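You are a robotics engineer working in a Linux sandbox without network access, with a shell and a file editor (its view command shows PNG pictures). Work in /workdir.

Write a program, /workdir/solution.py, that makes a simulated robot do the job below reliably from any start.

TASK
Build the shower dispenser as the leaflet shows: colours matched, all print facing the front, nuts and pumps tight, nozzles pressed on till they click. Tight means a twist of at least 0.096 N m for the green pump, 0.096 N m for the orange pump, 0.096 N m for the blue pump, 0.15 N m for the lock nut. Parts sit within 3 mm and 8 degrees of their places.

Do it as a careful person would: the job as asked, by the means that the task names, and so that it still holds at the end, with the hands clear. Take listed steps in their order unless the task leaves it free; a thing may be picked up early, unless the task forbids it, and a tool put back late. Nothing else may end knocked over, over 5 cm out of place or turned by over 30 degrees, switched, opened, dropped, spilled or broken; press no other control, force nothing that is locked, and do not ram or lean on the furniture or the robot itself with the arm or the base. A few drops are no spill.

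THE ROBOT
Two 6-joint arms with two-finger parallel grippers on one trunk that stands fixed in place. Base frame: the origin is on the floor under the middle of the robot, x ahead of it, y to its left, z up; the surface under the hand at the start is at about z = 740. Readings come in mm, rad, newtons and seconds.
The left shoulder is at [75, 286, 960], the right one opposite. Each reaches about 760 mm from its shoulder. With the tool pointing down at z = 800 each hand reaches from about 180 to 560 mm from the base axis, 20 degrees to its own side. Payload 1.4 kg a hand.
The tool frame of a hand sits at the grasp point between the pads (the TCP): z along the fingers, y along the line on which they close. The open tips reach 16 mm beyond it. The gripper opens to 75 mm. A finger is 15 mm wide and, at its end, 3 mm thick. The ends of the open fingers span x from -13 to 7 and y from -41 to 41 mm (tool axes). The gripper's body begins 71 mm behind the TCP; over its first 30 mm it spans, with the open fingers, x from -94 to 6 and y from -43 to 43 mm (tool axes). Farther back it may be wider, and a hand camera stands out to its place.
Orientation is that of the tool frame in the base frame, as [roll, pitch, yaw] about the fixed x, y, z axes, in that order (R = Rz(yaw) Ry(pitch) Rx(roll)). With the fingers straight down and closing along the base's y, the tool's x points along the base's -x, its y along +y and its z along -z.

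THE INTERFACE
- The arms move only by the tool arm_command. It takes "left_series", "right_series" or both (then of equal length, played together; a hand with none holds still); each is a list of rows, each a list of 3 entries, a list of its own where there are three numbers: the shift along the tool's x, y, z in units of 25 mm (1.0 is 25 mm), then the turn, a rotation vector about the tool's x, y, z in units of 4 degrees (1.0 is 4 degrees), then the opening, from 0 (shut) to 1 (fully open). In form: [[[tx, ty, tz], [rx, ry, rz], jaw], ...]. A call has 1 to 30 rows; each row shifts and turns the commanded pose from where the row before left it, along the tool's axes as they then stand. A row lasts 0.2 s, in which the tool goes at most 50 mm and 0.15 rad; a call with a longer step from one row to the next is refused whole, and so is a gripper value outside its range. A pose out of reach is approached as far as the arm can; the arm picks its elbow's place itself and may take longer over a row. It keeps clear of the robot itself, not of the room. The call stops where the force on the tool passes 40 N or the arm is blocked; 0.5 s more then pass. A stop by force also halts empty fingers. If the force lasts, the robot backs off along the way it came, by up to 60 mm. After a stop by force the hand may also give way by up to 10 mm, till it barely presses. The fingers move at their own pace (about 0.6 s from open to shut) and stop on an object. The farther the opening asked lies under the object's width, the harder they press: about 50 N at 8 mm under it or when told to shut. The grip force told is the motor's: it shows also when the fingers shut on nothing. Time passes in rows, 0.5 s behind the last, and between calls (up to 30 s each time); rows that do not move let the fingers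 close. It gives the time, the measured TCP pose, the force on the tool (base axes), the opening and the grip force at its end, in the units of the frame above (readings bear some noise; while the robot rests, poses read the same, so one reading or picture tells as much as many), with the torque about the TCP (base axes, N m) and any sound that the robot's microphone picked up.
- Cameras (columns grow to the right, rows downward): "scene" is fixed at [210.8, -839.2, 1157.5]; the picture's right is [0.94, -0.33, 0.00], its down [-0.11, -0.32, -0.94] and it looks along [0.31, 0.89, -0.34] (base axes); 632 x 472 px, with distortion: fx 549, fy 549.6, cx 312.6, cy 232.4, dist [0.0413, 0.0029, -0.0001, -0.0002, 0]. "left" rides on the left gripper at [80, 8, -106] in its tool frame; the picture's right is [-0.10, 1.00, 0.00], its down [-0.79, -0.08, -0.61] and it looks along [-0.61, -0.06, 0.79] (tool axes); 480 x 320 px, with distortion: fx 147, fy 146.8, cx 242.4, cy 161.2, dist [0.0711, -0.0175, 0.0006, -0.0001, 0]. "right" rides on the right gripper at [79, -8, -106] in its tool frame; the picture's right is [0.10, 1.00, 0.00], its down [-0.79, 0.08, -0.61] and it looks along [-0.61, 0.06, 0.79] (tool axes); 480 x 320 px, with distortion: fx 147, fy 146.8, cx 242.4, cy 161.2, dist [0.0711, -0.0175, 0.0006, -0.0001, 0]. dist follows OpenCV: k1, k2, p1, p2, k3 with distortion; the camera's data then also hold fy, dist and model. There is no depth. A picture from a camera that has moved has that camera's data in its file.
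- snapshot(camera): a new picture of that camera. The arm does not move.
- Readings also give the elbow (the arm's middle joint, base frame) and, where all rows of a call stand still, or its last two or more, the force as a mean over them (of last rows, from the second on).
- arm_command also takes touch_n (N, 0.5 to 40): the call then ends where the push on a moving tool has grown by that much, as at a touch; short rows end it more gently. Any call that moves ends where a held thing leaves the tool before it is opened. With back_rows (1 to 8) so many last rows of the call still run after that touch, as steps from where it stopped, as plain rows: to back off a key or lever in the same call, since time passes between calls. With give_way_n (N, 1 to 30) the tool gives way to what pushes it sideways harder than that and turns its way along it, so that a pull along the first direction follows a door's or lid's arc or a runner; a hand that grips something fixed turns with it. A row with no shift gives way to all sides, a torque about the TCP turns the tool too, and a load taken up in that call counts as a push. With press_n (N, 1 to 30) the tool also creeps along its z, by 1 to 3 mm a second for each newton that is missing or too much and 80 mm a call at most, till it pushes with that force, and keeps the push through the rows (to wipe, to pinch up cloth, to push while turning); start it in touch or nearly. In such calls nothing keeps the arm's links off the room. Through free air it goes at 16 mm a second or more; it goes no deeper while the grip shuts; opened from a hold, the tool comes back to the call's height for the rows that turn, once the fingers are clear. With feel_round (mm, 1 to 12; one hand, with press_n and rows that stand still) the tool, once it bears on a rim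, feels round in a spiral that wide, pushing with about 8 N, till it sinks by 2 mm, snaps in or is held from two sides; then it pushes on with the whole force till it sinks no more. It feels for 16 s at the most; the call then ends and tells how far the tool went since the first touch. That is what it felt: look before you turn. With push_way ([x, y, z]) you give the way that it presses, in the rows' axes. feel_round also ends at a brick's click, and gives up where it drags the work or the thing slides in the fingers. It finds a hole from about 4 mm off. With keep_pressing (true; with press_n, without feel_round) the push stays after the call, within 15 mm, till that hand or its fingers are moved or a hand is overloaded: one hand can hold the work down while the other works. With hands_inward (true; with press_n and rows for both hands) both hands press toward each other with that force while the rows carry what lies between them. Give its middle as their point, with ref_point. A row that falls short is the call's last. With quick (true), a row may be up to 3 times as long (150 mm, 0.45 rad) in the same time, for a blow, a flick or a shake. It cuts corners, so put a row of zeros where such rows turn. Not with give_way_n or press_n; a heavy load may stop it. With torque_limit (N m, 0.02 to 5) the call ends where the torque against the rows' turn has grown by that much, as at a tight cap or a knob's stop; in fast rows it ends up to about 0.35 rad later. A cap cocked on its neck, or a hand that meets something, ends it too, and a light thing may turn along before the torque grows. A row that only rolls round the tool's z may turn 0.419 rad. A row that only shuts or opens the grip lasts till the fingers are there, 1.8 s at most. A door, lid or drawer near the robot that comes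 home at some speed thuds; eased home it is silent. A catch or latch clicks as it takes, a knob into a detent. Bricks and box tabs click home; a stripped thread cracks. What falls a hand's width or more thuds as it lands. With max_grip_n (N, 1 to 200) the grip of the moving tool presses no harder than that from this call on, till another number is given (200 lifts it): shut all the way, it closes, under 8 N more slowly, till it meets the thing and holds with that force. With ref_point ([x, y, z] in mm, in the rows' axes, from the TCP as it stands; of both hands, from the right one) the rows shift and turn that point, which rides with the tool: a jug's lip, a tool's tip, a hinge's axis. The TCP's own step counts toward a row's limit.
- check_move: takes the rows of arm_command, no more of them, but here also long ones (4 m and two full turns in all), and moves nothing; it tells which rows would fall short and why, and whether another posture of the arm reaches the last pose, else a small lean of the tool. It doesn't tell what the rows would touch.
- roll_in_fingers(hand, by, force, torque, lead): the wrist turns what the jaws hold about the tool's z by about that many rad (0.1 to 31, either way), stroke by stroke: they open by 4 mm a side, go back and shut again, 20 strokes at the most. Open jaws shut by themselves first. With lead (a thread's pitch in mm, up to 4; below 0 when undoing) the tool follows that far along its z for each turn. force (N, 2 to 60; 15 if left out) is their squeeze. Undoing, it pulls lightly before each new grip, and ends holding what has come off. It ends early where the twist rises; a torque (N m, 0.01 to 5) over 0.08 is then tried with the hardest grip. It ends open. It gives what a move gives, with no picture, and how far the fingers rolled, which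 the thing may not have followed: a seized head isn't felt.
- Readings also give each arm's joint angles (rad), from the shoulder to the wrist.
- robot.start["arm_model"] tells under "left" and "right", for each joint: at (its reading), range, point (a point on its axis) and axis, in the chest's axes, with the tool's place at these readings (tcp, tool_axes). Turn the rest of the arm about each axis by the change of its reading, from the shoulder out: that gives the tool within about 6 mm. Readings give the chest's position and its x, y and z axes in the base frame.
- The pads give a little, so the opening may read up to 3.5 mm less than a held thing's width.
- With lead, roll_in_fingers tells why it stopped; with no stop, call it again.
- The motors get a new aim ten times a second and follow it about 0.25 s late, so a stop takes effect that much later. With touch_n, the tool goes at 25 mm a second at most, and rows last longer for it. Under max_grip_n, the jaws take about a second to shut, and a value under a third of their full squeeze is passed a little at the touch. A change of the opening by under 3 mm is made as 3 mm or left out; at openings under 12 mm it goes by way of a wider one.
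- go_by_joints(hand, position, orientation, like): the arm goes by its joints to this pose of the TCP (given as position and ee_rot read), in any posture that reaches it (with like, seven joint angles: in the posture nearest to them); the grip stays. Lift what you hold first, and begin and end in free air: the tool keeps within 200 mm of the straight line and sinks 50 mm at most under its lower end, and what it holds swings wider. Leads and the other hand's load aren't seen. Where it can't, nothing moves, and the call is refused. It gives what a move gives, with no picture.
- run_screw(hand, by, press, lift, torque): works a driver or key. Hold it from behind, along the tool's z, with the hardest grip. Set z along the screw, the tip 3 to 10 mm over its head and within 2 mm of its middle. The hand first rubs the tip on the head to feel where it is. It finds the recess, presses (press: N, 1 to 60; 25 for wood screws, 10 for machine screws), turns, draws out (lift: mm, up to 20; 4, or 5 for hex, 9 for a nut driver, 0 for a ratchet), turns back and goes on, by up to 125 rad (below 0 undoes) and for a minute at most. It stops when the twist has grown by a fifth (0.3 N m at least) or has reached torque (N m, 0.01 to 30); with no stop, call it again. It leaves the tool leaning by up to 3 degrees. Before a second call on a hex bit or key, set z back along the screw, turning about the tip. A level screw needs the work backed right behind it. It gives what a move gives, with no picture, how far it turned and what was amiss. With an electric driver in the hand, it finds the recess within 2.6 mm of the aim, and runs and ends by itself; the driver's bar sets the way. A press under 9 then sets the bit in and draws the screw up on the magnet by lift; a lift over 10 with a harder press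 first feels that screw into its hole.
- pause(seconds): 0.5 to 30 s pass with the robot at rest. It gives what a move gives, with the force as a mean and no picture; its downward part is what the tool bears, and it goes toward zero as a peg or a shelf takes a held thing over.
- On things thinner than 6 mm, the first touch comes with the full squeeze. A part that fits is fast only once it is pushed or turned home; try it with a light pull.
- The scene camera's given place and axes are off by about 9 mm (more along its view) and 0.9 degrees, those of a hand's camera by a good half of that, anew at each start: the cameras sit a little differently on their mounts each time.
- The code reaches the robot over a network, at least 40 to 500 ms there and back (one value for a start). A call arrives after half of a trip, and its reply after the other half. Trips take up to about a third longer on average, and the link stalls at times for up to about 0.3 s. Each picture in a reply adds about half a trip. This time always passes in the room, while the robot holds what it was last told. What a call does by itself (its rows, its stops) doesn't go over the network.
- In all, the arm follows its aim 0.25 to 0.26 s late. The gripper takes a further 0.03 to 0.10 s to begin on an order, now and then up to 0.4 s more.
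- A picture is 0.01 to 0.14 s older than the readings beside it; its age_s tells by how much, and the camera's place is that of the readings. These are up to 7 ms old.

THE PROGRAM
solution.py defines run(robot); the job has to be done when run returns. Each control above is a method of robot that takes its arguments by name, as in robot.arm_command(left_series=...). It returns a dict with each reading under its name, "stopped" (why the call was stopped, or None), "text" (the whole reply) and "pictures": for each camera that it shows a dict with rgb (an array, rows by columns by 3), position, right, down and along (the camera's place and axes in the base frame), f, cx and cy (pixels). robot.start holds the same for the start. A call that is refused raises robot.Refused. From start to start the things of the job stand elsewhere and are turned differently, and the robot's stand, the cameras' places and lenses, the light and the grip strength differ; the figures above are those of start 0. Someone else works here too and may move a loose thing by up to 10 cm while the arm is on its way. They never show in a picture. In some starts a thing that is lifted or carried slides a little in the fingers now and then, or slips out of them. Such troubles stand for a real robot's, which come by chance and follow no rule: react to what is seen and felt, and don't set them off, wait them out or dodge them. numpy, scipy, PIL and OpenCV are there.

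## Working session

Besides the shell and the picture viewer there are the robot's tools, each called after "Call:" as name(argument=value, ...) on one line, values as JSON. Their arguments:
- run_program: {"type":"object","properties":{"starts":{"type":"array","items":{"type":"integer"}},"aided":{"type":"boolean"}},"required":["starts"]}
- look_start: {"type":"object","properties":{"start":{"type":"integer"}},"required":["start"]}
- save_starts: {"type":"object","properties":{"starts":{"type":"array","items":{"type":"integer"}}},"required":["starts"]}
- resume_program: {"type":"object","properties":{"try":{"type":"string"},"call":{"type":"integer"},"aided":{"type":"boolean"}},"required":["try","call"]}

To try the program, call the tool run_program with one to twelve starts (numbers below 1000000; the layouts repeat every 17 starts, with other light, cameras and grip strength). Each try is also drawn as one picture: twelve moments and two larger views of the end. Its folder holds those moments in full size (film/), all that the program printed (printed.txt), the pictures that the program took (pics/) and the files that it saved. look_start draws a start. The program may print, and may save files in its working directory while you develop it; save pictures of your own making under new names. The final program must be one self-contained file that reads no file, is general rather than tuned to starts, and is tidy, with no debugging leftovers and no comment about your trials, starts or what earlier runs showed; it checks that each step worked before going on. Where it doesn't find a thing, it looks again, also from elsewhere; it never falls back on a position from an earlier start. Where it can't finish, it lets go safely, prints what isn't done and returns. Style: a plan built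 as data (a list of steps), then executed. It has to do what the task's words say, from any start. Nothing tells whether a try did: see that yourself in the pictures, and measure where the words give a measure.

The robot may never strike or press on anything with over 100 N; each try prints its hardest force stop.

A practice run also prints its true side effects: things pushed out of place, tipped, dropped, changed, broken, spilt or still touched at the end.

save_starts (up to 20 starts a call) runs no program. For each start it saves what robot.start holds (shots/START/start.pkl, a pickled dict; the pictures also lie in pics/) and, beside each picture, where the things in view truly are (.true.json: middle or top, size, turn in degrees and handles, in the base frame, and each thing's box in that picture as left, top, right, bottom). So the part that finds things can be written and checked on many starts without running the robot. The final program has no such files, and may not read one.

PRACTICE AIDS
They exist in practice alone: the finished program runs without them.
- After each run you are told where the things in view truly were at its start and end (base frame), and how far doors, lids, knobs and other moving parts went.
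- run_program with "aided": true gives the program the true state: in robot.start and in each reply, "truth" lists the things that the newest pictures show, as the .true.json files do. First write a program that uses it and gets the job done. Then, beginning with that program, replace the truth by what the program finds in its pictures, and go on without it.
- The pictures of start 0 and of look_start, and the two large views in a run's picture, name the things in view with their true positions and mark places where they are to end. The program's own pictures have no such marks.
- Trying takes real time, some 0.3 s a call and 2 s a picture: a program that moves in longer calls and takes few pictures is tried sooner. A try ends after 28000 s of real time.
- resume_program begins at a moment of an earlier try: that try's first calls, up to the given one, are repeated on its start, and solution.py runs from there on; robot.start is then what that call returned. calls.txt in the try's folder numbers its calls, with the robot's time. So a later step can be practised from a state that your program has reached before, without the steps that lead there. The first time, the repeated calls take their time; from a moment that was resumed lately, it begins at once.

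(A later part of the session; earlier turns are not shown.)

```bash
cd /workdir; cat src/j_carry.py src/k_find.py src/h_space.py
```

```text
# ---------------------------------------------------------------- choosing grasps

TAKING_GAP, LEAVING_GAP, HOVER = 8.0, 4.0, 45.0
REGRASP_COST = 6.0
FALL = 7.0      # mm that a thing may drop when it is set on the table
Carry = namedtuple("Carry", "arm grasp pose goal cost")


def strain(arm, tools, lift, least=0.07):
    """How awkward these tool poses are for the arm, there and that much higher; infinite out of reach."""
    poses = np.array([tools, shifted(tools, lift * Z)])
    q, margins = arm.joints_for(poses), arm.leeway(poses)
    cost = (2 * np.exp(-margins / 0.14).sum(-1) + 0.3 * q[..., 4] ** 2 + 0.1 * q[..., 5] ** 2).max(0)
    cost += (norm((tools[..., :3, 3] - arm.root)[..., :2]) / 600) ** 3
    return np.where(margins.min((0, -1)) > least, cost, np.inf)


def crowding(room):
    """The cost of having no more room than this."""
    return np.select([room >= 10, room >= 6, room >= 3, room >= 1], [0, 0.2, 0.8, 3], np.inf)


def height_of(poses, points):
    """How high the lowest of these points is over the table."""
    return (poses[..., 2, :3] @ points.T).min(-1) + poses[..., 2, 3] - TABLE


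def spared(kind, pose, grasps):
    """Grasps that set a thing on the table, leant less and held higher where the hand needs that; and their costs."""
    tools = pose @ grasps
    if height_of(pose, kind.corners) > 1:
        return grasps, 0 * tools[..., 2, 3]
    pitch = np.arctan2(-tools[..., 2, 0], -tools[..., 2, 2]) / DEG
    lean = np.clip(pitch - np.clip(pitch, -30, 46), -kind.slack, kind.slack)
    tools = tools @ frame(PAD) @ spun(Y, lean) @ frame(-PAD)
    load = height_of(tools @ inverse(grasps), kind.corners)
    rise = np.maximum(-load, 1 - height_of(tools, hand_skin(1, 40, corners=True)))
    cost = np.where(load + rise < FALL, (load + rise + np.abs(lean)) / 8, np.inf)
    return inverse(pose) @ shifted(tools, rise[..., None] * Z), cost


def lift_for(space, kind, pose):
    """How far a thing must rise from a pose to be clear of all others."""
    lifts = np.arange(HOVER, 140, 10)
    return lifts[np.argmax(space.room(shifted(pose, np.outer(lifts, Z)), kind_skin(kind)) >= 10)]


def parking(space, kind, area, rests, allowed=None):
    """Poses on free spots of the table, spread over the area (two corners) and in all turns."""
    spots = grid(np.arange(max(area[0, 0], 270), min(area[1, 0], 540), 15), np.arange(*area[:, 1], 15))
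    spots = spots[space.maps[-1][space.cells(spots)] < TABLE]
    spots, chosen = spots[allowed(spots)] if allowed else spots, []
    for spot in spots[np.argsort(np.abs(spots[:, 0] - 370) + 0.25 * np.abs(spots[:, 1]))]:
        if len(chosen) < 14 and all(norm(spot - other) > 75 for other in chosen):
            chosen.append(spot)
    poses = np.array([frame([*spot, 0], about(Z, yaw)) @ frame(-apply(rest_, kind.middle) * [1, 1, 0]) @ rest_
                      for rest_ in rests for spot in chosen for yaw in np.arange(12) * 30 * DEG]).reshape(-1, 4, 4)
    return poses[space.room(shifted(poses, 2 * Z), kind_skin(kind)) >= 16]


class Carrier:
    """Finds the cheapest chain of carries that takes a thing to one of its goals, by way of the table.

    Its table of costs has a column for each hold, and rows for taking the thing from its place and from each
    parking pose, and for setting it to each parking pose and each goal."""

    def __init__(self, arms, space, thing, goals, parks, goal_cost):
        self.space, self.corners = space, thing.kind.corners
        self.parks, self.poses = len(parks), np.concatenate([[thing.pose], parks, parks, goals])
        self.holds = [(arm, grasp) for arm in arms for grasp in thing.kind.grasps]
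        in_hand = thing.parent in arms
        if in_hand:
            self.holds.append((thing.parent, Grasp(inverse(thing.local), thing.parent.opening, 0.0)))
        grasps = np.array([grasp.pose for _, grasp in self.holds])
        is_own = np.arange(len(grasps)) >= len(grasps) - in_hand
        sides, extras = np.array([(arm.side, grasp.cost / 2) for arm, grasp in self.holds]).T
        lifts = [lift_for(space, thing.kind, pose) for pose in self.poses[[0, -1]]]
        self.costs, self.grasps, ways = np.full((len(self.poses), len(grasps)), np.inf), [], {}
        for row, pose in enumerate(self.poses):
            way = row > self.parks, *pose[2].round(2)
            if way not in ways:
                used, cost = spared(thing.kind, pose, grasps) if way[0] else (grasps, np.where(is_own, np.inf, 0))
                tools = pose @ used
                clear = (height_of(tools, hand_skin(1, 40, corners=True)) > 0) & (apply(tools, CAMERA)[:, 2] > TABLE + 15)
                level = np.abs(tools[:, 2, 1]) < 0.35       # the fingers come from above, one on each side
                ways[way] = used, np.where(clear & level, cost + extras, np.inf)
            used, cost = ways[way]
            self.grasps.append(used)
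            for arm in arms:
                columns = np.flatnonzero((sides == arm.side) & np.isfinite(cost))
                tools, is_goal = pose @ used[columns], row > 2 * self.parks
                lift = lifts[1] if is_goal else HOVER if row else lifts[0]
                self.costs[row, columns] = cost[columns] + strain(arm, tools, lift, np.where(is_own[columns], 0.02, 0.07))
                if is_goal:
                    self.costs[row, columns] += goal_cost(arm, tools)
        for tool in thing.tried:
            self.costs[0] += 5 * np.exp(-(norm(step_between(tool, thing.pose @ grasps) * [1, 1, 1, 30, 30, 30]) / 15) ** 2)
        self.checked, self.grace = np.zeros(self.costs.shape, bool), np.outer(2.5 * is_own, Z)
        if in_hand:
            self.costs[0], self.checked[0] = np.where(is_own, 0, np.inf), True

    def check(self, row, column):
        """Adds the cost of crowding at a pose, for this hold and the others of its kind."""
        arm, width = self.holds[column][0], self.holds[column][1].width
        alike = np.array([holder is arm and grasp.width == width for holder, grasp in self.holds])
        columns = np.flatnonzero(alike & ~self.checked[row] & np.isfinite(self.costs[row]))
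        gap = LEAVING_GAP if row > self.parks and height_of(self.poses[row], self.corners) > 1 else TAKING_GAP
        q = arm.joints_for(shifted(self.poses[row] @ self.grasps[row][columns], self.grace[columns]))
        self.costs[row, columns] += crowding(self.space.arm_room(arm, q, hand_skin(arm.side, round(width + 2 * gap))))
        self.checked[row, columns] = True

    def cheapest(self):
        """The cheapest chain by the costs known so far, as rows and columns: take, set, take, ... set."""
        first, taking, setting, ending = np.split(self.costs, [1, 1 + self.parks, 1 + 2 * self.parks])
        totals, origins = [first[0]], []
        for _ in range(3 if self.parks else 0):
            arrivals = setting + totals[-1]
            departures = taking + arrivals.min(1)[:, None] + REGRASP_COST
            totals.append(departures.min(0))
            origins.append((departures.argmin(0), arrivals.argmin(1)))
        ends = np.array(totals)[:, None] + ending
        if not np.isfinite(ends).any():
            return None
        stage, goal, column = np.unravel_index(ends.argmin(), ends.shape)
        links = [(1 + 2 * self.parks + goal, column)]
        for parks, columns in origins[:stage][::-1]:
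            park = parks[column]
            links, column = [(1 + self.parks + park, columns[park]), (1 + park, column), *links], columns[park]
        return [(0, column), *links]

    def first_carry(self):
        """The first carry of the cheapest chain that has room; its goal is None if it ends on the way."""
        while links := self.cheapest():
            unchecked = [link for link in links if not self.checked[link]]
            if not unchecked:
                row, column = links[1]
                goal = row - 1 - 2 * self.parks if len(links) == 2 else None
                return Carry(*self.holds[column], self.poses[row], goal, sum(self.costs[link] for link in links))
            self.check(*unchecked[0])
        return None


# ---------------------------------------------------------------- finding things

# Place of the tool, heading, pitch and roll, for the left arm; the right arm's are mirrored.
SURVEY = [((275, 330, 975), 0, -8, 0), ((340, 390, 965), 15, 0, 75), ((420, 310, 975), 5, 18, 0),
          ((345, 250, 960), -5, 0, -75), ((405, 70, 975), -25, 18, 0), ((290, 90, 980), -15, -8, 0),
          ((350, 140, 960), -25, 0, 65)]
SECOND_SURVEY = [((380, 60, 960), -30, 5, -60), ((470, 200, 965), -10, 25, 70), ((330, 440, 965), 20, 0, -70),
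                 ((450, 430, 975), 25, 25, 0), ((300, 220, 950), -15, -15, 40)]
LOOKOUTS = (240, -140, 820, -25, -15, -100), (600, 520, 1000, 25, 50, 100)      # the same, least and most
SEARCH_SPOTS = [(0, 0, 140)] * 5 + [(-90, 0, 240), (0, 120, 240), (90, 0, 240), (0, -120, 240)]     # x, y and radius
MOVED = np.array([2, 2, 0.2, 0.005, 0.005, 0.04])


class Finder(Rig):
    """Looks for the things, at the start and whenever one is not where it was."""

    area = np.array([[270, -300], [540, 300]])      # where things may be put aside: two corners

    def views(self, arm, views):
        mirror = np.array([1, arm.side, 1])
        return [arm.joints_for(aimed(place * mirror, heading * arm.side, pitch, roll * arm.side))
                for place, heading, pitch, roll in views]

    def survey(self):
        """Looks at the table from many sides with both hands, and finds all things."""
        for arm in self.arms:
            self.drive(arm, [arm.resting])
        pictures, things = [], self.things
        flasks = [things[f"{colour} flask"] for colour in COLOURS]
        for views in (SURVEY, SECOND_SURVEY):
            for arm in self.arms:
                for q in self.views(arm, views):
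                    with contextlib.suppress(Trouble):
                        self.travel(arm, q)
                    self.look(arm)
                    pictures.append(self.picture)
            self.map.calibrate(pictures, [things["stand"], things["bar"], *flasks])
            for usual, thing in itertools.product((True, False), [things["leaflet"], things["rack"], *flasks, things["holder"], *things.values()]):
                if not thing.known and thing.kind.marks:
                    self.map.find(thing, pictures, least=0.16 if thing is things["holder"] else 0.25, usual=usual)
            self.place_supports()
            if all(thing.known for thing in things.values()):
                break
        places = np.array([thing.middle[:2] for thing in self.map.known()]).reshape(-1, 2)
        self.area = np.array([places.min(0, initial=300), places.max(0, initial=0)])
        for name in ("first nut", "second nut"):
            things[name].votes[0] += 1      # laid out for the job, they stand the right way up unless seen otherwise

    def place_supports(self):
        """The wood under the bar and under the nameplates is best told from what rests on it."""
        bar, plates = self.things["bar"], [self.things[f"{colour} nameplate"] for colour in COLOURS]
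        if bar.known:
            self.map.put(self.things["cradle"], shifted(bar.pose, -10 * Z), RESTING / 10)
        if all(plate.known for plate in plates):
            middle = min(plates, key=lambda plate: sum(norm(plate.middle - other.middle) for other in plates))
            self.map.put(self.things["holder"], frame([*middle.middle[:2], TABLE], about(Z, yaw_of(middle.pose))), RESTING / 10)

    def postures(self):
        """For each arm, many postures to look from."""
        found = {}
        for arm in self.arms:
            x, y, z, heading, pitch, roll = self.map.random.uniform(*LOOKOUTS, (12000, 6)).T
            outward = np.arctan2(y * arm.side - arm.root[1], x - arm.root[0]) / DEG
            poses = aimed(np.c_[x, y * arm.side, z], outward + heading, pitch, roll)
            found[arm] = arm.joints_for(poses[arm.leeway(poses).min(1) > 0.15])
        return found

    def lookouts(self, arm, target, normal, earlier):
        """Cost, arm, posture and eye of the best free views of a point: near, against its normal, and new."""
        q = self.postures[arm]
        tools, cameras = arm.tool_at(q), arm.camera_at(q)
        x, y, z = apply(inverse(cameras), target).T
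        to_eye = cameras[:, :3, 3] - target
        facing = np.ones(len(q)) if normal is None else unit(to_eye) @ normal
        costs = norm(to_eye) / 100 + 2 * (1 - facing) + 0.3 * norm(q - arm.q) + (arm is not self.busy)
        for picture in earlier:
            costs += 3 * np.exp((unit(to_eye) @ unit(picture.pose[:3, 3] - target) - 1) / 0.15)
        good = (np.abs(x) < 0.9 * z) & (np.abs(y + 0.45 * z) < 0.3 * z) & (facing > 0.45) & (norm(to_eye) > 120)
        if not all(thing.known for thing in self.things.values() if thing.kind.grasps):
            good &= np.minimum(tools[:, 2, 3], cameras[:, 2, 3]) > TABLE + 165
        best = np.flatnonzero(good)[np.argsort(costs[good])][:250]
        best = best[self.space().arm_room(arm, q[best], self.skin(arm)) >= 16][:60]
        return [(costs[k], arm, q[k], cameras[k, :3, 3]) for k in best]

    def go_to_view(self, points, normal=None, earlier=(), within=None):
        """Takes an empty hand to where its camera shows these points; says whether there is such a place."""
        choices = [choice for arm in self.arms if not self.held(arm) for choice in self.lookouts(arm, points.mean(0), normal, earlier)]
        choices = (choice for choice in sorted(choices, key=lambda choice: choice[0]) if self.map.in_sight(choice[3], points, within).mean() > 0.7)
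        for _, arm, q, _ in itertools.islice(choices, 3):
            with contextlib.suppress(Trouble):
                self.travel(arm, q)
                return True
        return False

    def inspect(self, thing):
        """Looks at those sides of a thing that may bear its sign, until it is sure which one does."""
        sign = thing.kind.sign
        for pose in (thing.pose @ sign.twins)[thing.votes[0] - thing.votes <= SURE]:
            if not thing.sure and self.go_to_view(apply(pose, sign.inner[::3]), pose[:3, :3] @ sign.normal):
                self.is_there(self.busy, thing)

    def add_view(self, point, pictures, within=None):
        """Adds a picture of a point from a new side; says whether there was one to be had."""
        if found := self.go_to_view(point[None], earlier=pictures, within=within):
            self.look(self.busy)
            pictures.append(self.picture)
        return found

    def holds_up(self, thing, likely):
        """Looks closely from several sides at a thing that was just found, and finds it once more in these views."""
        pictures, guess = [], thing.pose
        for _ in range(3):
            self.add_view(apply(thing.pose, thing.kind.marks[0].centre), pictures, within=thing)
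        return len(pictures) < 2 or self.map.find(thing, pictures, least=0.28, radius=25, likely=[guess, *likely])

    def search(self, thing, pictures=(), likely=()):
        """Finds a thing anew: round its last place first, then farther and farther from it."""
        pictures, last = list(pictures), thing.middle
        if pictures and self.map.find(thing, pictures, least=0.42, radius=120) and self.holds_up(thing, likely):
            return
        self.map.lose(thing)
        space = self.space()
        for x, y, radius in SEARCH_SPOTS:
            spot = last + [x, y, 0]
            spot[2] = max(space.maps[2][space.cells(spot)], TABLE) + 10
            thing.local = shifted(thing.local, last - thing.middle)
            if self.add_view(spot, pictures) and len(pictures) > 2:
                if self.map.find(thing, pictures, least=0.28, radius=radius, likely=likely) and self.holds_up(thing, likely):
                    return
        for arm in self.arms:
            if not self.held(arm):
                for q in self.views(arm, SURVEY):
                    self.travel(arm, q)
                    self.look(arm)
                    pictures.append(self.picture)
                if self.map.find(thing, pictures[-len(SURVEY):], least=0.25) and self.holds_up(thing, likely):
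                    return
        raise Trouble(f"the {thing.name} was not found")

    def is_there(self, arm, thing):
        """Looks whether a loose thing still is about where it was, and finds it anew if not."""
        good = thing.kind.least + 0.12
        self.map.loosen(thing, MOVED)
        self.look(arm, thing)
        if (fit := self.fits[thing] or 0) < good:
            self.map.loosen(thing, LOOSE * [1, 1, 0.2, 0.3, 0.3, 1])
            fit = self.map.take_in(self.picture, thing)[thing] or 0
        if fit > 0.8 or (fit >= good and not self.map.seems_turned(self.picture, thing)):
            return True
        self.search(thing, [self.picture])
        return False


# ---------------------------------------------------------------- free space

PLATFORM_EDGE, PLATFORM_TOP = 168.0, 865.0


@functools.lru_cache(40)
def hand_skin(side, opening, corners=False):
    """Points on the hand, closer together towards the fingertips; or its corners alone."""
    solids = hand_solids(side, opening)
    if corners:
        return np.vstack([solid.corners for solid in solids])
    return np.vstack([solid.skin(5 if solid.centre[2] > -20 else 9) for solid in solids]).astype(np.float32)


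@functools.cache
def kind_skin(kind):
    return np.vstack([solid.skin(7) for solid in kind.solids]).astype(np.float32)


class Space:
    """A height map of the things on the table, widened by several margins."""
    CELL, CORNER, CELLS = 2.0, np.array([60.0, -760.0]), np.array([450, 760])
    MARGINS = np.array([1, 3, 6, 10, 16, 50])

    def __init__(self, things):
        height = np.zeros(self.CELLS, np.float32)
        height[:int((PLATFORM_EDGE - self.CORNER[0]) / self.CELL)] = PLATFORM_TOP
        for thing in things:
            for solid in thing.kind.solids:
                self.stamp(height, solid, thing.pose)
        self.maps = []
        for margin in self.MARGINS:
            disc = cv2.getStructuringElement(cv2.MORPH_ELLIPSE, [2 * int(margin / self.CELL) + 1] * 2)
            self.maps.append(cv2.dilate(height, disc) + np.float32(margin))
        self.maps = np.array(self.maps).reshape(len(self.MARGINS), -1)

    def stamp(self, height, solid, pose):
        corners = (apply(pose, solid.corners)[:, :2] - self.CORNER) / self.CELL
        low, high = np.clip([corners.min(0) - 1, corners.max(0) + 2], 0, self.CELLS).astype(int)
        cells = grid(np.arange(low[0], high[0]), np.arange(low[1], high[1]))
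        planes = solid.planes @ inverse(pose)
        outside = ((cells + 0.5) * self.CELL + self.CORNER) @ planes[:, :2].T + planes[:, 3] - 0.8
        level = -outside / np.where(np.abs(planes[:, 2]) < 1e-6, 1e-6, planes[:, 2])
        top = np.where(planes[:, 2] > -1e-6, level, np.inf).min(1)
        there = top > np.where(planes[:, 2] > -1e-6, TABLE, level).max(1)
        np.maximum.at(height, tuple(cells[there].T), top[there] - 0.8)

    def cells(self, points):
        cells = np.clip((points[..., :2] - self.CORNER) / self.CELL, 0, self.CELLS - 1).astype(np.int32)
        return cells[..., 0] * self.CELLS[1] + cells[..., 1]

    def room(self, poses, points):
        """For each pose, the widest margin that these points keep; 0 where they touch."""
        room = np.zeros(len(poses))
        for rows in np.array_split(np.arange(len(poses)), 1 + len(poses) // 200):
            placed = apply(poses[rows].astype(np.float32), points)
            cells, z = self.cells(placed), placed[..., 2]
            clear = z.min(1, initial=np.inf) > TABLE + 0.8
            for margin, height in zip(self.MARGINS[:-1], self.maps):
                clear[clear] = (z[clear] > height[cells[clear]]).all(1)
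                room[rows[clear]] = margin
        return room

    def arm_room(self, arm, q, points):
        """The same for postures of an arm, with its wrist and forearm; the robot shuns itself by its own readings."""
        tools, joints, _ = chain(arm.root, q)
        links = np.stack([joints[:, 4], joints[:, 3], joints[:, 2:4].mean(1)], 1)
        clear = (links[..., 2] > np.maximum(self.maps[-1][self.cells(links)], TABLE + 50)).all(1)
        clear &= norm((apply(tools, CAMERA) - arm.root)[:, :2]) > 92
        near = clear & (tools[:, 0, 3] < PLATFORM_EDGE + 200) & (tools[:, 2, 3] < PLATFORM_TOP + 60)
        placed = apply(tools[near].astype(np.float32), points)
        clear[near] = ((placed[..., 0] > PLATFORM_EDGE + 5) | (placed[..., 2] > PLATFORM_TOP + 5)).all(1)
        return self.room(arm.tool_at(q), points) * clear

    def route(self, arm, start, goal, points):
        """Postures to pass from one posture to another with these points of the hand and its load."""
        @functools.cache
        def room_between(a, b):
            a, b = np.array(a), np.array(b)
            q = np.linspace(a, b, 2 + int(np.abs(b - a) @ [500, 450, 350, 250, 200, 150] / 14))
            return self.arm_room(arm, q[1:], points).min()

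        def ways_out(q):
            pose = arm.tool_at(q)
            inward = unit((arm.root - pose[:3, 3]) * [1, 1, 0])
            sideways = np.array([0 * X, 50 * inward, 120 * inward, -60 * inward, -90 * X])
            poses = shifted(pose, np.vstack([sideways + rise * Z for rise in (0, 35, 70, 110, 160, 220)])[1:])
            return [q, *arm.joints_for(poses[arm.leeway(poses).min(1) > 0.04])]

        ends = np.maximum(self.arm_room(arm, np.array([start, goal]), points), 0)
        hubs = [[], *[[np.r_[yaw, HOME[1:5], roll]] for yaw, roll in ((start[0], start[5]), (goal[0], goal[5]))]]
        routes = [np.array([start, a, *hub, b, goal]) for a in ways_out(start) for b in ways_out(goal) for hub in hubs]
        routes.sort(key=lambda route: norm(np.diff(route, axis=0) * [4, 4, 3, 2, 2, 1]).sum())
        for margin in (16, 10, 6, 3):
            for route in routes:
                needs = [min(margin, ends[0]), *[margin] * (len(route) - 3), min(margin, ends[1])]
                if all(norm(b - a) < 1e-9 or room_between(tuple(a), tuple(b)) >= need
                       for a, b, need in zip(route, route[1:], needs)):
                    return [b for a, b in zip(route, route[1:]) if norm(b - a) > 1e-9]
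        raise Trouble(f"no free way for the {arm.name} arm")
```

```bash
cd /workdir; cat src/d_things.py src/i_rig.py
```

```text
# ---------------------------------------------------------------- the things
# Each has its origin in the middle of its foot, and its front towards its own -y.

POCKETS = dict(zip(COLOURS, (-62.0, 0.0, 62.0)))
POSTS = (-106.0, 106.0)
ROW, SLOT_ROW = 8.0, -33.0
FLOOR, SLOT_TOP, POCKET_TOP, POST_TOP, STUD_TOP = 5.6, 15.0, 25.4, 113.6, 131.2

PAD = np.array([-1.0, 0, 9])    # the middle of the fingers' ends, in the tool's frame
ALL_ROUND = np.arange(0, 360, 15)
Grasp = namedtuple("Grasp", "pose width cost")

# A thing's shape may fit in several turns, its twins. The sign tells which is the true one: probes on a face
# and beside them, the face's normal, a test of their colours, and from how far that can be told.
Sign = namedtuple("Sign", "twins inner outer normal test reach")
SURE = 0.8      # the lead in votes that settles it; one near, square look gives one vote


class Kind(Shape):
    """A shape with its marks (patches of one paint that give it away), its ways of resting and its grasps."""

    def __init__(self, solids, marks, rests, grasps=(), weight=0.0, round_=False, sign=None, least=0.45, faces_us=False,
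                 slack=0.0, swivel=0.0, parks=None, **lines):
        super().__init__(solids, **lines)
        self.marks, self.rests, self.grasps = marks, rests, grasps
        self.slack = slack      # degrees by which it may lean when it is set down
        self.swivel = swivel * np.eye(6)[5]     # how far it may turn about the upright when it is held by a round part
        self.weight, self.round, self.sign, self.least, self.faces_us = weight, round_, sign, least, faces_us
        self.parks = parks or [pose for pose in rests if apply(pose, self.corners)[:, 2].min() < TABLE + 1]

    def rests_at(self, pose):
        """Whether this pose is one of its ways of resting."""
        return any(norm((pose - rest_)[2] * [60, 60, 60, 1]) < 1 for rest_ in self.rests)


def rest(height, axis=Z, degrees=0):
    return frame((0, 0, TABLE + height)) @ spun(axis, degrees)


def pinches(tips, width, headings, pitches, best=10, cost=0.0):
    """Grasps that lean about the closing line, with the fingers' lowest corners at the point given."""
    heading, pitch = grid(headings, pitches).T
    rise = 7 * np.cos(pitch * DEG) + np.maximum(8 * np.sin(pitch * DEG), -3 * np.sin(pitch * DEG))
    poses = aimed(tips + np.outer(rise, Z), heading, pitch) @ frame(-PAD)
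    return [Grasp(pose, width, cost + abs(lean - best) / 60) for pose, lean in zip(poses, pitch)]


def pinches_lying(rest_, points, height, width, pitches=(-33, -22, -5, 15, 35, 49)):
    """Grasps of a thing that lies on its side: across its axis, at these points of it, this high over the table."""
    heading = np.arctan2(rest_[1, 2], rest_[0, 2]) / DEG
    return [grasp._replace(pose=inverse(rest_) @ grasp.pose) for x, y, _ in apply(rest_, points)
            for grasp in pinches((x, y, TABLE + height), width, (heading, heading + 180), pitches, cost=1.5)]


def on_axis(*heights):
    return np.outer(heights, Z)


def on_front(y, across, up):
    return np.insert(grid(across, up), 1, y, axis=1)


def is_printed(colour, share, inner, outer):
    """From -1 to 1: whether the inner probes have lost this share of the colour that the outer ones have."""
    plain, inner, outer = (np.log(rgb) - np.log(rgb).mean() for rgb in (SHADES[PAINTS.index(colour)], inner + 2, outer + 2))
    inner, outer = np.array([inner, outer]) @ plain / (plain @ plain)
    return np.clip(2.5 * (outer - inner) / max(outer, 0.4) / share - 1.25, -1, 1)


def is_closed(inner, outer):
    """From -1 to 1: whether the inner colour is as bright as the outer one."""
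    return np.clip((0.3 - abs(np.log((inner.mean() + 4) / (outer.mean() + 4)))) / 0.2, -1, 1)


def stand_kind():
    solids, ridges = [block("steel", 0, 0, (0, FLOOR), 240, 88)], []
    for x in POCKETS.values():
        solids.append(block("black", x, SLOT_ROW, (FLOOR, SLOT_TOP), 57, 11))
        ridges.append(loop(np.array([[1, 1], [-1, 1], [-1, -1], [1, -1]]) * 25.25 + [x, ROW], POCKET_TOP))
        for side in (-25.25, 25.25):
            solids += [block("steel", x + side, ROW, (FLOOR, POCKET_TOP), 2.5, 53, drawn=False),
                       block("steel", x, ROW + side, (FLOOR, POCKET_TOP), 53, 2.5, drawn=False)]
    for x in POSTS:
        solids += [rod("steel", x, ROW, (FLOOR, POST_TOP), 13.8), rod("steel", x, ROW, (POST_TOP - 1, STUD_TOP), 7.8, (0, 1))]
    marks = [Mark(block("grey", 0, 0, (0, 8), 240, 88)), Mark(block("black", 0, SLOT_ROW, (5, 14), 181, 11), 0.3)]
    grasps = [grasp for x in (-31, 31) for grasp in pinches((x, ROW, 10), 14, (90, -90), range(-20, 60, 10))]
    return Kind(solids, marks, [rest(0)], grasps, weight=9.0, ridges=ridges)


def flask_kind(colour):
    solids = [block(colour, 0, 0, (0, 102.8), 46, 46, 5, (3, 4)), rod(colour, 0, 0, (102, 130), 22.9)]
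    marks = [Mark(block(colour, 0, 0, (1, 102), 44, 44)), Mark(drum(colour, (104, 130), 23), 0.3)]
    grasps = pinches((0, 0, 108), 22.9, ALL_ROUND, (-42, -25, 0, 15, 25, 35, 50, 60, 70, 80), best=20)
    twins, across = spun(Z, (0, 90, 180, 270)), np.linspace(-13, 13, 5)
    rests = [rest(0), *rest(23, X, 90) @ twins]
    grasps += [grasp for lying in rests[1:] for grasp in pinches_lying(lying, on_axis(50), 17.0, 46, (-15, 10, 35))]
    sign = Sign(twins, on_front(-23, across, np.linspace(40, 84, 8)),
                on_front(-23, across, (18, 26, 96)), -Y, functools.partial(is_printed, colour, 0.9), 700)
    return Kind(solids, marks, rests[:2], grasps, weight=0.6, sign=sign, swivel=0.05, parks=rests, rims=[rim(0, 0, 130, 17)])


def plate_kind(colour):
    twins = np.array([np.eye(4), spun(Z, 180), *[frame(28 * Z) @ spun(axis, 180) for axis in (X, Y)]])
    flat = rest(1.9, X, -90)
    grasps = pinches((0, 0, 16), 49.2, (90,), (-35, -20, 0, 10, 20, 30, 45, 50, 55), best=45)
    grasps += pinches((0, -2, 22), 49.2, (90,), (30, 45, 55), best=45, cost=3)
    grasps += pinches((0, 0, 16), 3.8, (0,), (-20, 0, 20, 40), cost=0.5)
    grasps += pinches_lying(flat, on_axis(23), 1.0, 49.2)
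    grasps = [grasp._replace(pose=twin @ grasp.pose) for twin in twins for grasp in grasps]
    across = np.linspace(-19, 19, 20)
    sign = Sign(twins, on_front(-1.9, across, (17, 18.7, 20.3, 22)), on_front(-1.9, across[::2], (8, 12)), -Y,
                functools.partial(is_printed, colour, 0.5), 280)
    return Kind([block(colour, 0, 0, (0, 28), 49.2, 3.8)], [Mark(block(colour, 0, 0, (5, 28), 49.2, 3.8))],
                [rest(4), rest(0), flat, flat @ twins[1]], grasps, sign=sign)


def bar_kind():
    holes = [(x, 0, 6, 26) for x in POCKETS.values()]
    rims = [rim(*hole) for hole in holes] + [rim(x, 0, 6, 9) for x in POSTS]
    marks = [Mark(block("grey", 0, 0, (0, 6), 240, 40), holes=holes)]
    grasps = [grasp for x, z, cost in ((0, -2.5, 0), (0, 1.5, 2), (-31, 1.5, 3), (31, 1.5, 3), (-85, 1.5, 5), (85, 1.5, 5))
              for grasp in pinches((x, 0, z), 40, (0, 180), range(-10, 60, 10), cost=cost)]
    grasps += [grasp for y in (-15.7, 15.7) for grasp in pinches((0, y, 0.5), 8.6, (0, 180), (10, 20, 30), cost=2)]    # by a hole
    return Kind([block("black", 0, 0, (0, 6), 240, 40)], marks, [rest(10), rest(0)], grasps, weight=0.5, rims=rims)


def nut_kind():
    twins, lying = np.array([np.eye(4), frame(16 * Z) @ spun(Y, 180)]), rest(10.7, X, 90)
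    grasps = pinches((0, 0, 4), 21.4, ALL_ROUND, (-15, 0, 10, 20, 30, 40, 50))
    grasps += [grasp._replace(pose=twins[1] @ grasp.pose) for grasp in pinches((0, 0, 4), 21.4, ALL_ROUND[::2], (-33, 10, 49))]
    grasps += [grasp._replace(pose=spun(Z, yaw) @ grasp.pose) for yaw in ALL_ROUND[::3]
               for grasp in pinches_lying(lying, on_axis(2, 14), 5.0, 21.4)]
    ring = np.c_[outline(2, 2, 1, 8), np.zeros(8)]
    sign = Sign(twins, 1.8 * ring + 16 * Z, 7 * ring + 16 * Z, Z, is_closed, 300)
    return Kind([rod("steel", 0, 0, (0, 16), 21.4, (0, 2))], [Mark(drum("grey", (0, 15), 21))], [rest(0), lying], grasps,
                round_=True, sign=sign, least=0.3, slack=12.0)


def pump_kind(colour):
    solids = [rod(colour, 0, 0, (97.3, 114.3), 31.8, (0, 1.5)), rod(colour, 0, 0, (113, 122.4), 15),
              rod("white", 0, 0, (121, 134), 7.2), rod("white", 0, 0, (80, 98), 12), rod("white", 0, 0, (0, 81), 5.2)]
    grasps = pinches((0, 0, 101), 31.8, ALL_ROUND, (-42, -30, 0, 10, 20, 30, 40, 52, 62, 72, 82))
    turned = rest(134, Y, 180)
    grasps += [grasp._replace(pose=inverse(turned) @ grasp.pose)
               for grasp in pinches((0, 0, TABLE + 23), 31.8, ALL_ROUND[::2], (30, 50, 58), cost=1.5)]
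    marks = [Mark(drum(colour, (97, 115), 32)), Mark(drum("white", (5, 96), 8), 0.8)]
    rests = [rest(10), rest(15.9, X, 90), rest(2.6, X, 82.2), rest(76, X, 123), turned]
    return Kind(solids, marks, rests, grasps, round_=True, slack=12.0, parks=rests[1:2])


def nozzle_kind(colour):
    solids = [rod(colour, 0, 0, (0, 17.8), 21.2, (0, 1.5)), tube(colour, (0, -8, 14.7), (0, -26, 14.5), 6),
              tube(colour, (0, -24.8, 14.7), (0, -33, 11.8), 6)]
    marks = [Mark(drum(colour, (0, 18), 21.5)), Mark(block(colour, 0, -24, (11, 17), 6.7, 20), 0.7)]
    headings = [middle + side for middle in (90, -90) for side in range(-30, 31, 15)]
    grasps = pinches((0, 0, 4), 21.2, headings, (-15, 0, 10, 20, 30, 40, 50))
    turned = rest(17.8, Y, 180)
    across = pinches((0, 0, TABLE + 3), 21.2, (90, -90), (-15, 10, 35), cost=1.5)
    along = pinches((0, -11.9, TABLE + 1), 44.6, (-12, 12, 168, 192), (-33, 49), cost=1.5)
    grasps += [grasp._replace(pose=inverse(turned) @ grasp.pose) for grasp in across + along]
    sides = [rest(10.6, Y, 90 * side) @ spun(Z, 12 * side) for side in (1, -1)]
    grasps += [grasp for side in sides for grasp in pinches_lying(side, on_axis(14) - 11.9 * Y, 2.0, 44.6)]
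    return Kind(solids, marks, [rest(0), turned, *sides], grasps, slack=12.0, swivel=0.05)


def rack_kind():
    solids = [block("wood", 0, 0, (0, 4), 180, 62, drawn=False), block("wood", 0, 0, (98.6, 107.4), 180, 39),
              *[block("wood", x, 0, (4, 99), 7.5, 39) for x in (-86, 86)]]
    return Kind(solids, [Mark(block("wood", 0, 0, (0, 107), 180, 42))], [rest(0)])


def holder_kind():
    solids = [block("wood", 0, 0, (0, 4), 240, 24, drawn=False), block("wood", 0, 0, (0, 14), 210, 12, drawn=False)]
    return Kind(solids, [Mark(block("wood", 0, 0, (0, 6), 240, 24))], [rest(0)])


def cradle_kind():
    """The two wooden supports that the bar lies on."""
    supports = [block("wood", x, 0, (0, 13), 14, 62, drawn=False) for x in (-82, 82)]
    return Kind([*supports, block("wood", 0, 0, (0, 4), 164, 14, drawn=False)], [], [rest(0)])


def leaflet_kind():
    """The slanted board on its foot; its origin is the middle of its lower edge."""
    def prism(paint, *profile):
        return Solid([[x, y, z] for x in (-213, 213) for y, z in profile], paint, drawn=False)

    board = (0, 0), (170, 250), (173, 248), (3, -2)
    return Kind([prism("white", *board, (170, 0))], [Mark(prism("grey", *board))], [rest(0)], faces_us=True)


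def hand_solids(side, opening):
    """Fingers, body, and last the camera with its stalk, in the tool's frame."""
    def finger(sign, *sections):
        return Solid([[x, sign * (opening / 2 + y), z] for z, front, back, inner, outer in sections
                      for x in (front, back) for y in (inner, outer)], "black")

    sections = [(16, 7, -4, 0, 3), (-24, 7, -48, 1, 13), (-50, 7, -93, 3, 20), (-71, 7, -94, 3, 20)]
    fingers = [finger(sign, *part) for sign in (-1, 1) for part in (sections[:2], sections[1:])]
    stalk = Solid([[x, 8 * side + y, z + rise] for x, z in ((-20, -108), (80, -118))
                   for y in (-5, 5) for rise in (-5, 5)], "black")
    return [*fingers, block("black", -44, 0, (-88, -71), 100, 86), rod("black", -44, 0, (-195, -88), 62),
            stalk, block("black", 86, 8 * side, (-128, -106), 20, 26)]


class Thing:
    """A thing of the job, placed in the room, in a hand or on another thing."""

    def __init__(self, name, kind, slot):
        self.name, self.kind, self.slot = name, kind, slot
        self.parent, self.local, self.known = None, frame((400, 0, TABLE)) @ spun(Z, -90), False
        self.votes = np.zeros(len(kind.sign.twins) if kind.sign else 1)     # for each twin being the true one
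        self.tried = []         # tool poses at which a hand has reached for it
        self.gripped = frame()  # its pose in the hand as that took it
        self.latched = False    # whether it was heard to click home

    @property
    def pose(self):
        return self.local if self.parent is None else self.parent.pose @ self.local

    @property
    def base(self):
        """The thing that it stands on in the end, or itself."""
        return self.parent.base if isinstance(self.parent, Thing) else self

    @property
    def middle(self):
        return apply(self.pose, self.kind.middle)

    @property
    def sure(self):
        """Whether it is known which way round the thing is."""
        return (self.votes[0] - self.votes[1:] > SURE).all()

    def turn_to(self, twin):
        """Takes this twin for the true one."""
        twins = self.kind.sign.twins
        order = np.abs((twins[twin] @ twins)[:, None] - twins).sum((2, 3)).argmin(1)
        self.local, self.gripped, self.votes = self.local @ twins[twin], self.gripped @ twins[twin], self.votes[order]

    def turn_like(self, pose):
        """Takes the twin that lies most like this pose; a round thing on its side gets its own y upward."""
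        if self.kind.sign:
            self.turn_to(norm(step_between(pose, self.pose @ self.kind.sign.twins)[:, 3:]).argmin())
        if self.kind.round and abs(self.pose[2, 2]) < 0.95:
            self.local = self.local @ frame(rotation=about(Z, np.arctan2(-self.pose[2, 0], self.pose[2, 1])))


def make_things(first_slot):
    kinds = {"stand": stand_kind(), "bar": bar_kind(), "first nut": nut_kind(), "second nut": nut_kind(),
             "rack": rack_kind(), "holder": holder_kind(), "cradle": cradle_kind(), "leaflet": leaflet_kind()}
    for colour in COLOURS:
        kinds |= {f"{colour} flask": flask_kind(colour), f"{colour} nameplate": plate_kind(colour),
                  f"{colour} pump": pump_kind(colour), f"{colour} nozzle": nozzle_kind(colour)}
    return {name: Thing(name, kind, first_slot + 6 * k + np.arange(6)) for k, (name, kind) in enumerate(kinds.items())}


# ---------------------------------------------------------------- moving and looking

EMPTY = 5.5     # shut fingers that read less hold a thin thing or none
GIVE = 135.0    # mm by which the tool may trail its aim before the robot may give that aim up
SHORT = 30.0    # the same for the end of its path
OFF_GOAL = 14.0     # and for a goal in free air


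def push(force=(0, 0, 0), torque=(0, 0, 0)):
    return np.r_[force, torque].astype(float)


class Rig:
    """The robot's controls, with the soft joints' lag made up for."""

    def __init__(self, robot):
        self.robot, self.map = robot, Map(robot.start)
        self.arms, self.things = self.map.arms, self.map.things
        self.busy, self.astray, self.clicked, self.picture, self.fits = self.arms[0], True, False, None, {}
        self.time = 0.0

    def call(self, control, **arguments):
        try:
            reply = getattr(self.robot, control)(**arguments)
        except self.robot.Refused as refusal:
            raise Trouble(f"{control} was refused: {refusal}") from None
        self.clicked |= any(sound in reply["text"] for sound in ("click", "snap"))
        self.time, stopped, before = reply["t"], reply["stopped"], [arm.opening for arm in self.arms]
        for arm in self.arms:
            arm.read(reply)
        for arm, opening in zip(self.arms, before):
            load = self.held(arm)
            if load and arm.opening < EMPTY and (opening >= EMPTY or (arm is self.busy and "left the tool" in str(stopped))):
                self.map.lose(load)
                raise Trouble(f"the {load.name} slipped out of the fingers")
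        if stopped:
            raise Stopped(f"the arm was stopped: {stopped}")

    def held(self, arm):
        return next((thing for thing in self.map.known() if thing.parent is arm), None)

    def look(self, arm, *wanted):
        """Takes a picture and corrects the map by it; says whether all wanted things were where expected."""
        self.picture = Picture(self.robot.snapshot(camera=arm.name)["pictures"][arm.name], arm)
        arm.q = self.picture.q
        if (load := self.held(arm)) in wanted:
            self.fits = self.map.take_in_held(self.picture, load, *wanted)
            if not self.fits[load] and arm.opening < EMPTY:
                self.map.lose(load)
                raise Trouble(f"the {load.name} is not seen in the fingers")
        else:
            self.fits = self.map.take_in(self.picture, *wanted)
        return all(self.fits[thing] for thing in wanted)

    def send(self, arm, aims, jaws=None, **options):
        """Sends one row for each of these aims of the joints."""
        poses = chain(arm.root, np.array([arm.aim, *aims]))[0]
        steps = inverse(poses[:-1]) @ poses[1:]
        rows = list(map(list, zip((steps[:, :3, 3] / 25).round(9).tolist(), (turn_of(steps) / 4 / DEG).round(9).tolist(),
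                                  jaws or [arm.jaw] * len(steps))))
        for part in np.array_split(np.arange(len(rows)), 1 + (len(rows) - 1) // 30):
            self.astray = True
            self.call("arm_command", **{f"{arm.name}_series": rows[part[0]:part[-1] + 1]}, **options)
            arm.aim = aims[part[-1]]
            self.astray = arm.distance_to(arm.aim) > GIVE

    def rebase(self):
        """Makes the robot's aims and the ones reckoned here the same again, after a stop."""
        for arm in self.arms if self.astray else ():
            pose, arm.aim = chain(arm.root, arm.q)[0], arm.q
            self.call("go_by_joints", hand=arm.name, position=pose[:3, 3].tolist(),
                      orientation=Rotation.from_matrix(pose[:3, :3]).as_euler("xyz").tolist())
        self.astray = False

    def lead(self, arm, path, wrench):
        """How far the aims must lie beyond the joints to exert this wrench at the pads and bear the load."""
        load = self.held(arm)
        wrench = wrench + push(Z * load.kind.weight) if load else wrench
        return load_torques(arm.root, path, wrench, apply(chain(arm.root, path)[0], PAD)) / STIFFNESS + arm.droop

    def follow(self, arm, path, lead):
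        """Sends a path of joint angles with this lead, and puts in rows where a step would be too long."""
        self.rebase()
        aims = np.vstack([arm.aim, path + lead])
        poses = chain(arm.root, aims)[0]
        steps = step_between(poses[:-1], poses[1:])
        counts = np.maximum(norm(steps[:, :3]) / 47, norm(steps[:, 3:]) / 0.145).astype(int) + 1
        self.send(arm, np.vstack([np.linspace(a, b, n + 1)[1:] for a, b, n in zip(aims, aims[1:], counts)]))
        self.astray |= arm.distance_to(path[-1]) > SHORT

    def drag_along(self, arm, path, wrench=push()):
        """Follows a path with the aims ahead by what the joints' friction takes."""
        rates = np.diff(np.vstack([arm.q, path]), axis=0)
        self.follow(arm, path, self.lead(arm, path, wrench) + FRICTION * np.tanh(rates / 0.0005))

    @staticmethod
    def pace(poses, speed):
        """Shares of the way along these poses, one for each row, with a soft start and stop."""
        steps = step_between(poses[:-1], poses[1:])
        rows = len(steps) * max(norm(steps[:, :3]).max() / (0.2 * speed), norm(steps[:, 3:]).max() / 0.135)
        count = int(rows + min(rows, 1.2)) + 1
        pace = np.minimum(np.minimum(np.arange(1, count + 1) / 1.7, np.arange(count, 0, -1) / 2.2), 1)
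        return np.cumsum(pace) / pace.sum()

    def drive(self, arm, goals, speed=215):
        """Moves the joints straight through these readings; speed is in mm a second."""
        legs = [start + np.outer(self.pace(chain(arm.root, np.linspace(start, end, 9))[0], speed), end - start)
                for start, end in zip([arm.q, *goals], goals)]
        if legs:
            self.drag_along(arm, np.vstack(legs))

    def line(self, arm, pose, shares):
        path = arm.joints_for(between(arm.pose, pose, shares))
        if leeway(path[-1]).min() < 0:
            raise Trouble(f"the {arm.name} arm cannot reach that far")
        return path

    def glide(self, arm, pose, speed=100, wrench=push()):
        """Moves the tool in a straight line."""
        self.drag_along(arm, self.line(arm, pose, self.pace(np.array([arm.pose, pose]), speed)), wrench)

    def ease(self, arm, pose, speed=40, wrench=push()):
        """Moves the tool in a straight line with a dying tremble, which frees the joints from their friction."""
        shares = np.r_[self.pace(np.array([arm.pose, pose]), speed), np.ones(4)]
        shares = np.r_[shares, np.ones(max(9 - len(shares), 0))]
        left = np.arange(len(shares))[::-1]
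        tremble = np.minimum(0.55 + 0.15 * left, 1.7) * (-1) ** left * (left > 0)
        path = self.line(arm, pose, shares)
        self.follow(arm, path, self.lead(arm, path, np.outer(shares, wrench)) + np.outer(tremble, FRICTION))

    def settle(self, arm, pose, speed=40):
        """Eases to a pose in free air, and learns by how much the joints fall short there."""
        self.ease(arm, pose, speed)
        if -10 < arm.pose[2, 3] - pose[2, 3] < 6:
            arm.droop = np.clip(arm.droop + 0.6 * (arm.joints_for(pose) - arm.q), -2 * FRICTION, 2 * FRICTION)
        else:
            arm.droop = 0.0

    def come_down(self, arm, pose):
        """Comes down on a pose from close above it, in two goes if the first falls short."""
        if norm((pose - arm.pose)[:2, 3]) > 3:
            self.glide(arm, frame([*pose[:2, 3], arm.pose[2, 3] - 10], pose[:3, :3]))
        if norm((pose - arm.pose)[:2, 3]) > OFF_GOAL:
            raise Trouble(f"the {arm.name} hand does not get over its place")
        self.settle(arm, pose, speed=50)
        if norm((pose - arm.pose)[:3, 3]) > 2.5:
            self.settle(arm, pose)

    def feel(self, arm, poses, forces):
        """Goes through these poses, one for each row, trembling and pushing with these forces."""
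        path, left = arm.joints_for(poses), np.arange(len(poses))[::-1]
        tremble = np.outer(1.5 * (-1) ** left * (left > 0), FRICTION)
        self.follow(arm, path, self.lead(arm, path, np.c_[forces, 0 * forces]) + tremble)

    def scrub(self, arm, pose, sideways, down):
        """Holds the aim at a pose and pushes down and all round in a spiral, with these forces."""
        angles = np.arange(14) * 2 * np.pi / 4.6
        swell = sideways * np.interp(np.arange(14), [0, 7, 10, 13], [0.4, 1, 1, 0])
        twist = swell * np.sin(0.63 * angles) * self.held(arm).kind.corners[:, 0].max() / 1000
        wrenches = np.c_[swell * np.cos(angles), swell * np.sin(angles), np.full(14, -down), np.outer(twist, Z)]
        path = np.tile(arm.joints_for(pose), (14, 1))
        self.follow(arm, path, self.lead(arm, path, wrenches))

    def relax(self, arm):
        """Aims the joints where they are, so that the hand pushes no more."""
        self.rebase()
        self.follow(arm, np.linspace(arm.aim, arm.q, 3)[1:], 0)

    def grip(self, arm, opening, newtons=200):
        self.rebase()
        arm.jaw = float(np.clip(opening / 75, 0, 1))
        self.send(arm, [arm.aim], max_grip_n=newtons)

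    def skin(self, arm):
        """Points on the hand and on what it holds."""
        load = self.held(arm)
        points = hand_skin(arm.side, round(arm.opening if load else max(arm.opening, 75 * arm.jaw)))
        return points if load is None else np.vstack([points, apply(load.local, kind_skin(load.kind))], dtype=np.float32)

    def space(self, *without):
        """What the hands must keep clear of; a lost stand counts at its last place."""
        return Space([thing for thing in self.things.values()
                      if (thing.known or thing.name == "stand") and thing not in without and thing.parent not in self.arms])

    def travel(self, arm, goal):
        """Takes the other arm out of the way, and goes round all things to a posture."""
        self.busy, other, arm.droop = arm, self.arms[arm.side > 0], 0.0
        if np.abs(other.q - other.resting).max() > 0.1:
            self.drive(other, self.space().route(other, other.q, other.resting, self.skin(other)))
        self.drive(arm, self.space().route(arm, arm.q, goal, self.skin(arm)))
        if arm.distance_to(goal) > OFF_GOAL:
            self.astray = True
            self.drive(arm, self.space().route(arm, arm.q, goal, self.skin(arm)))
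```

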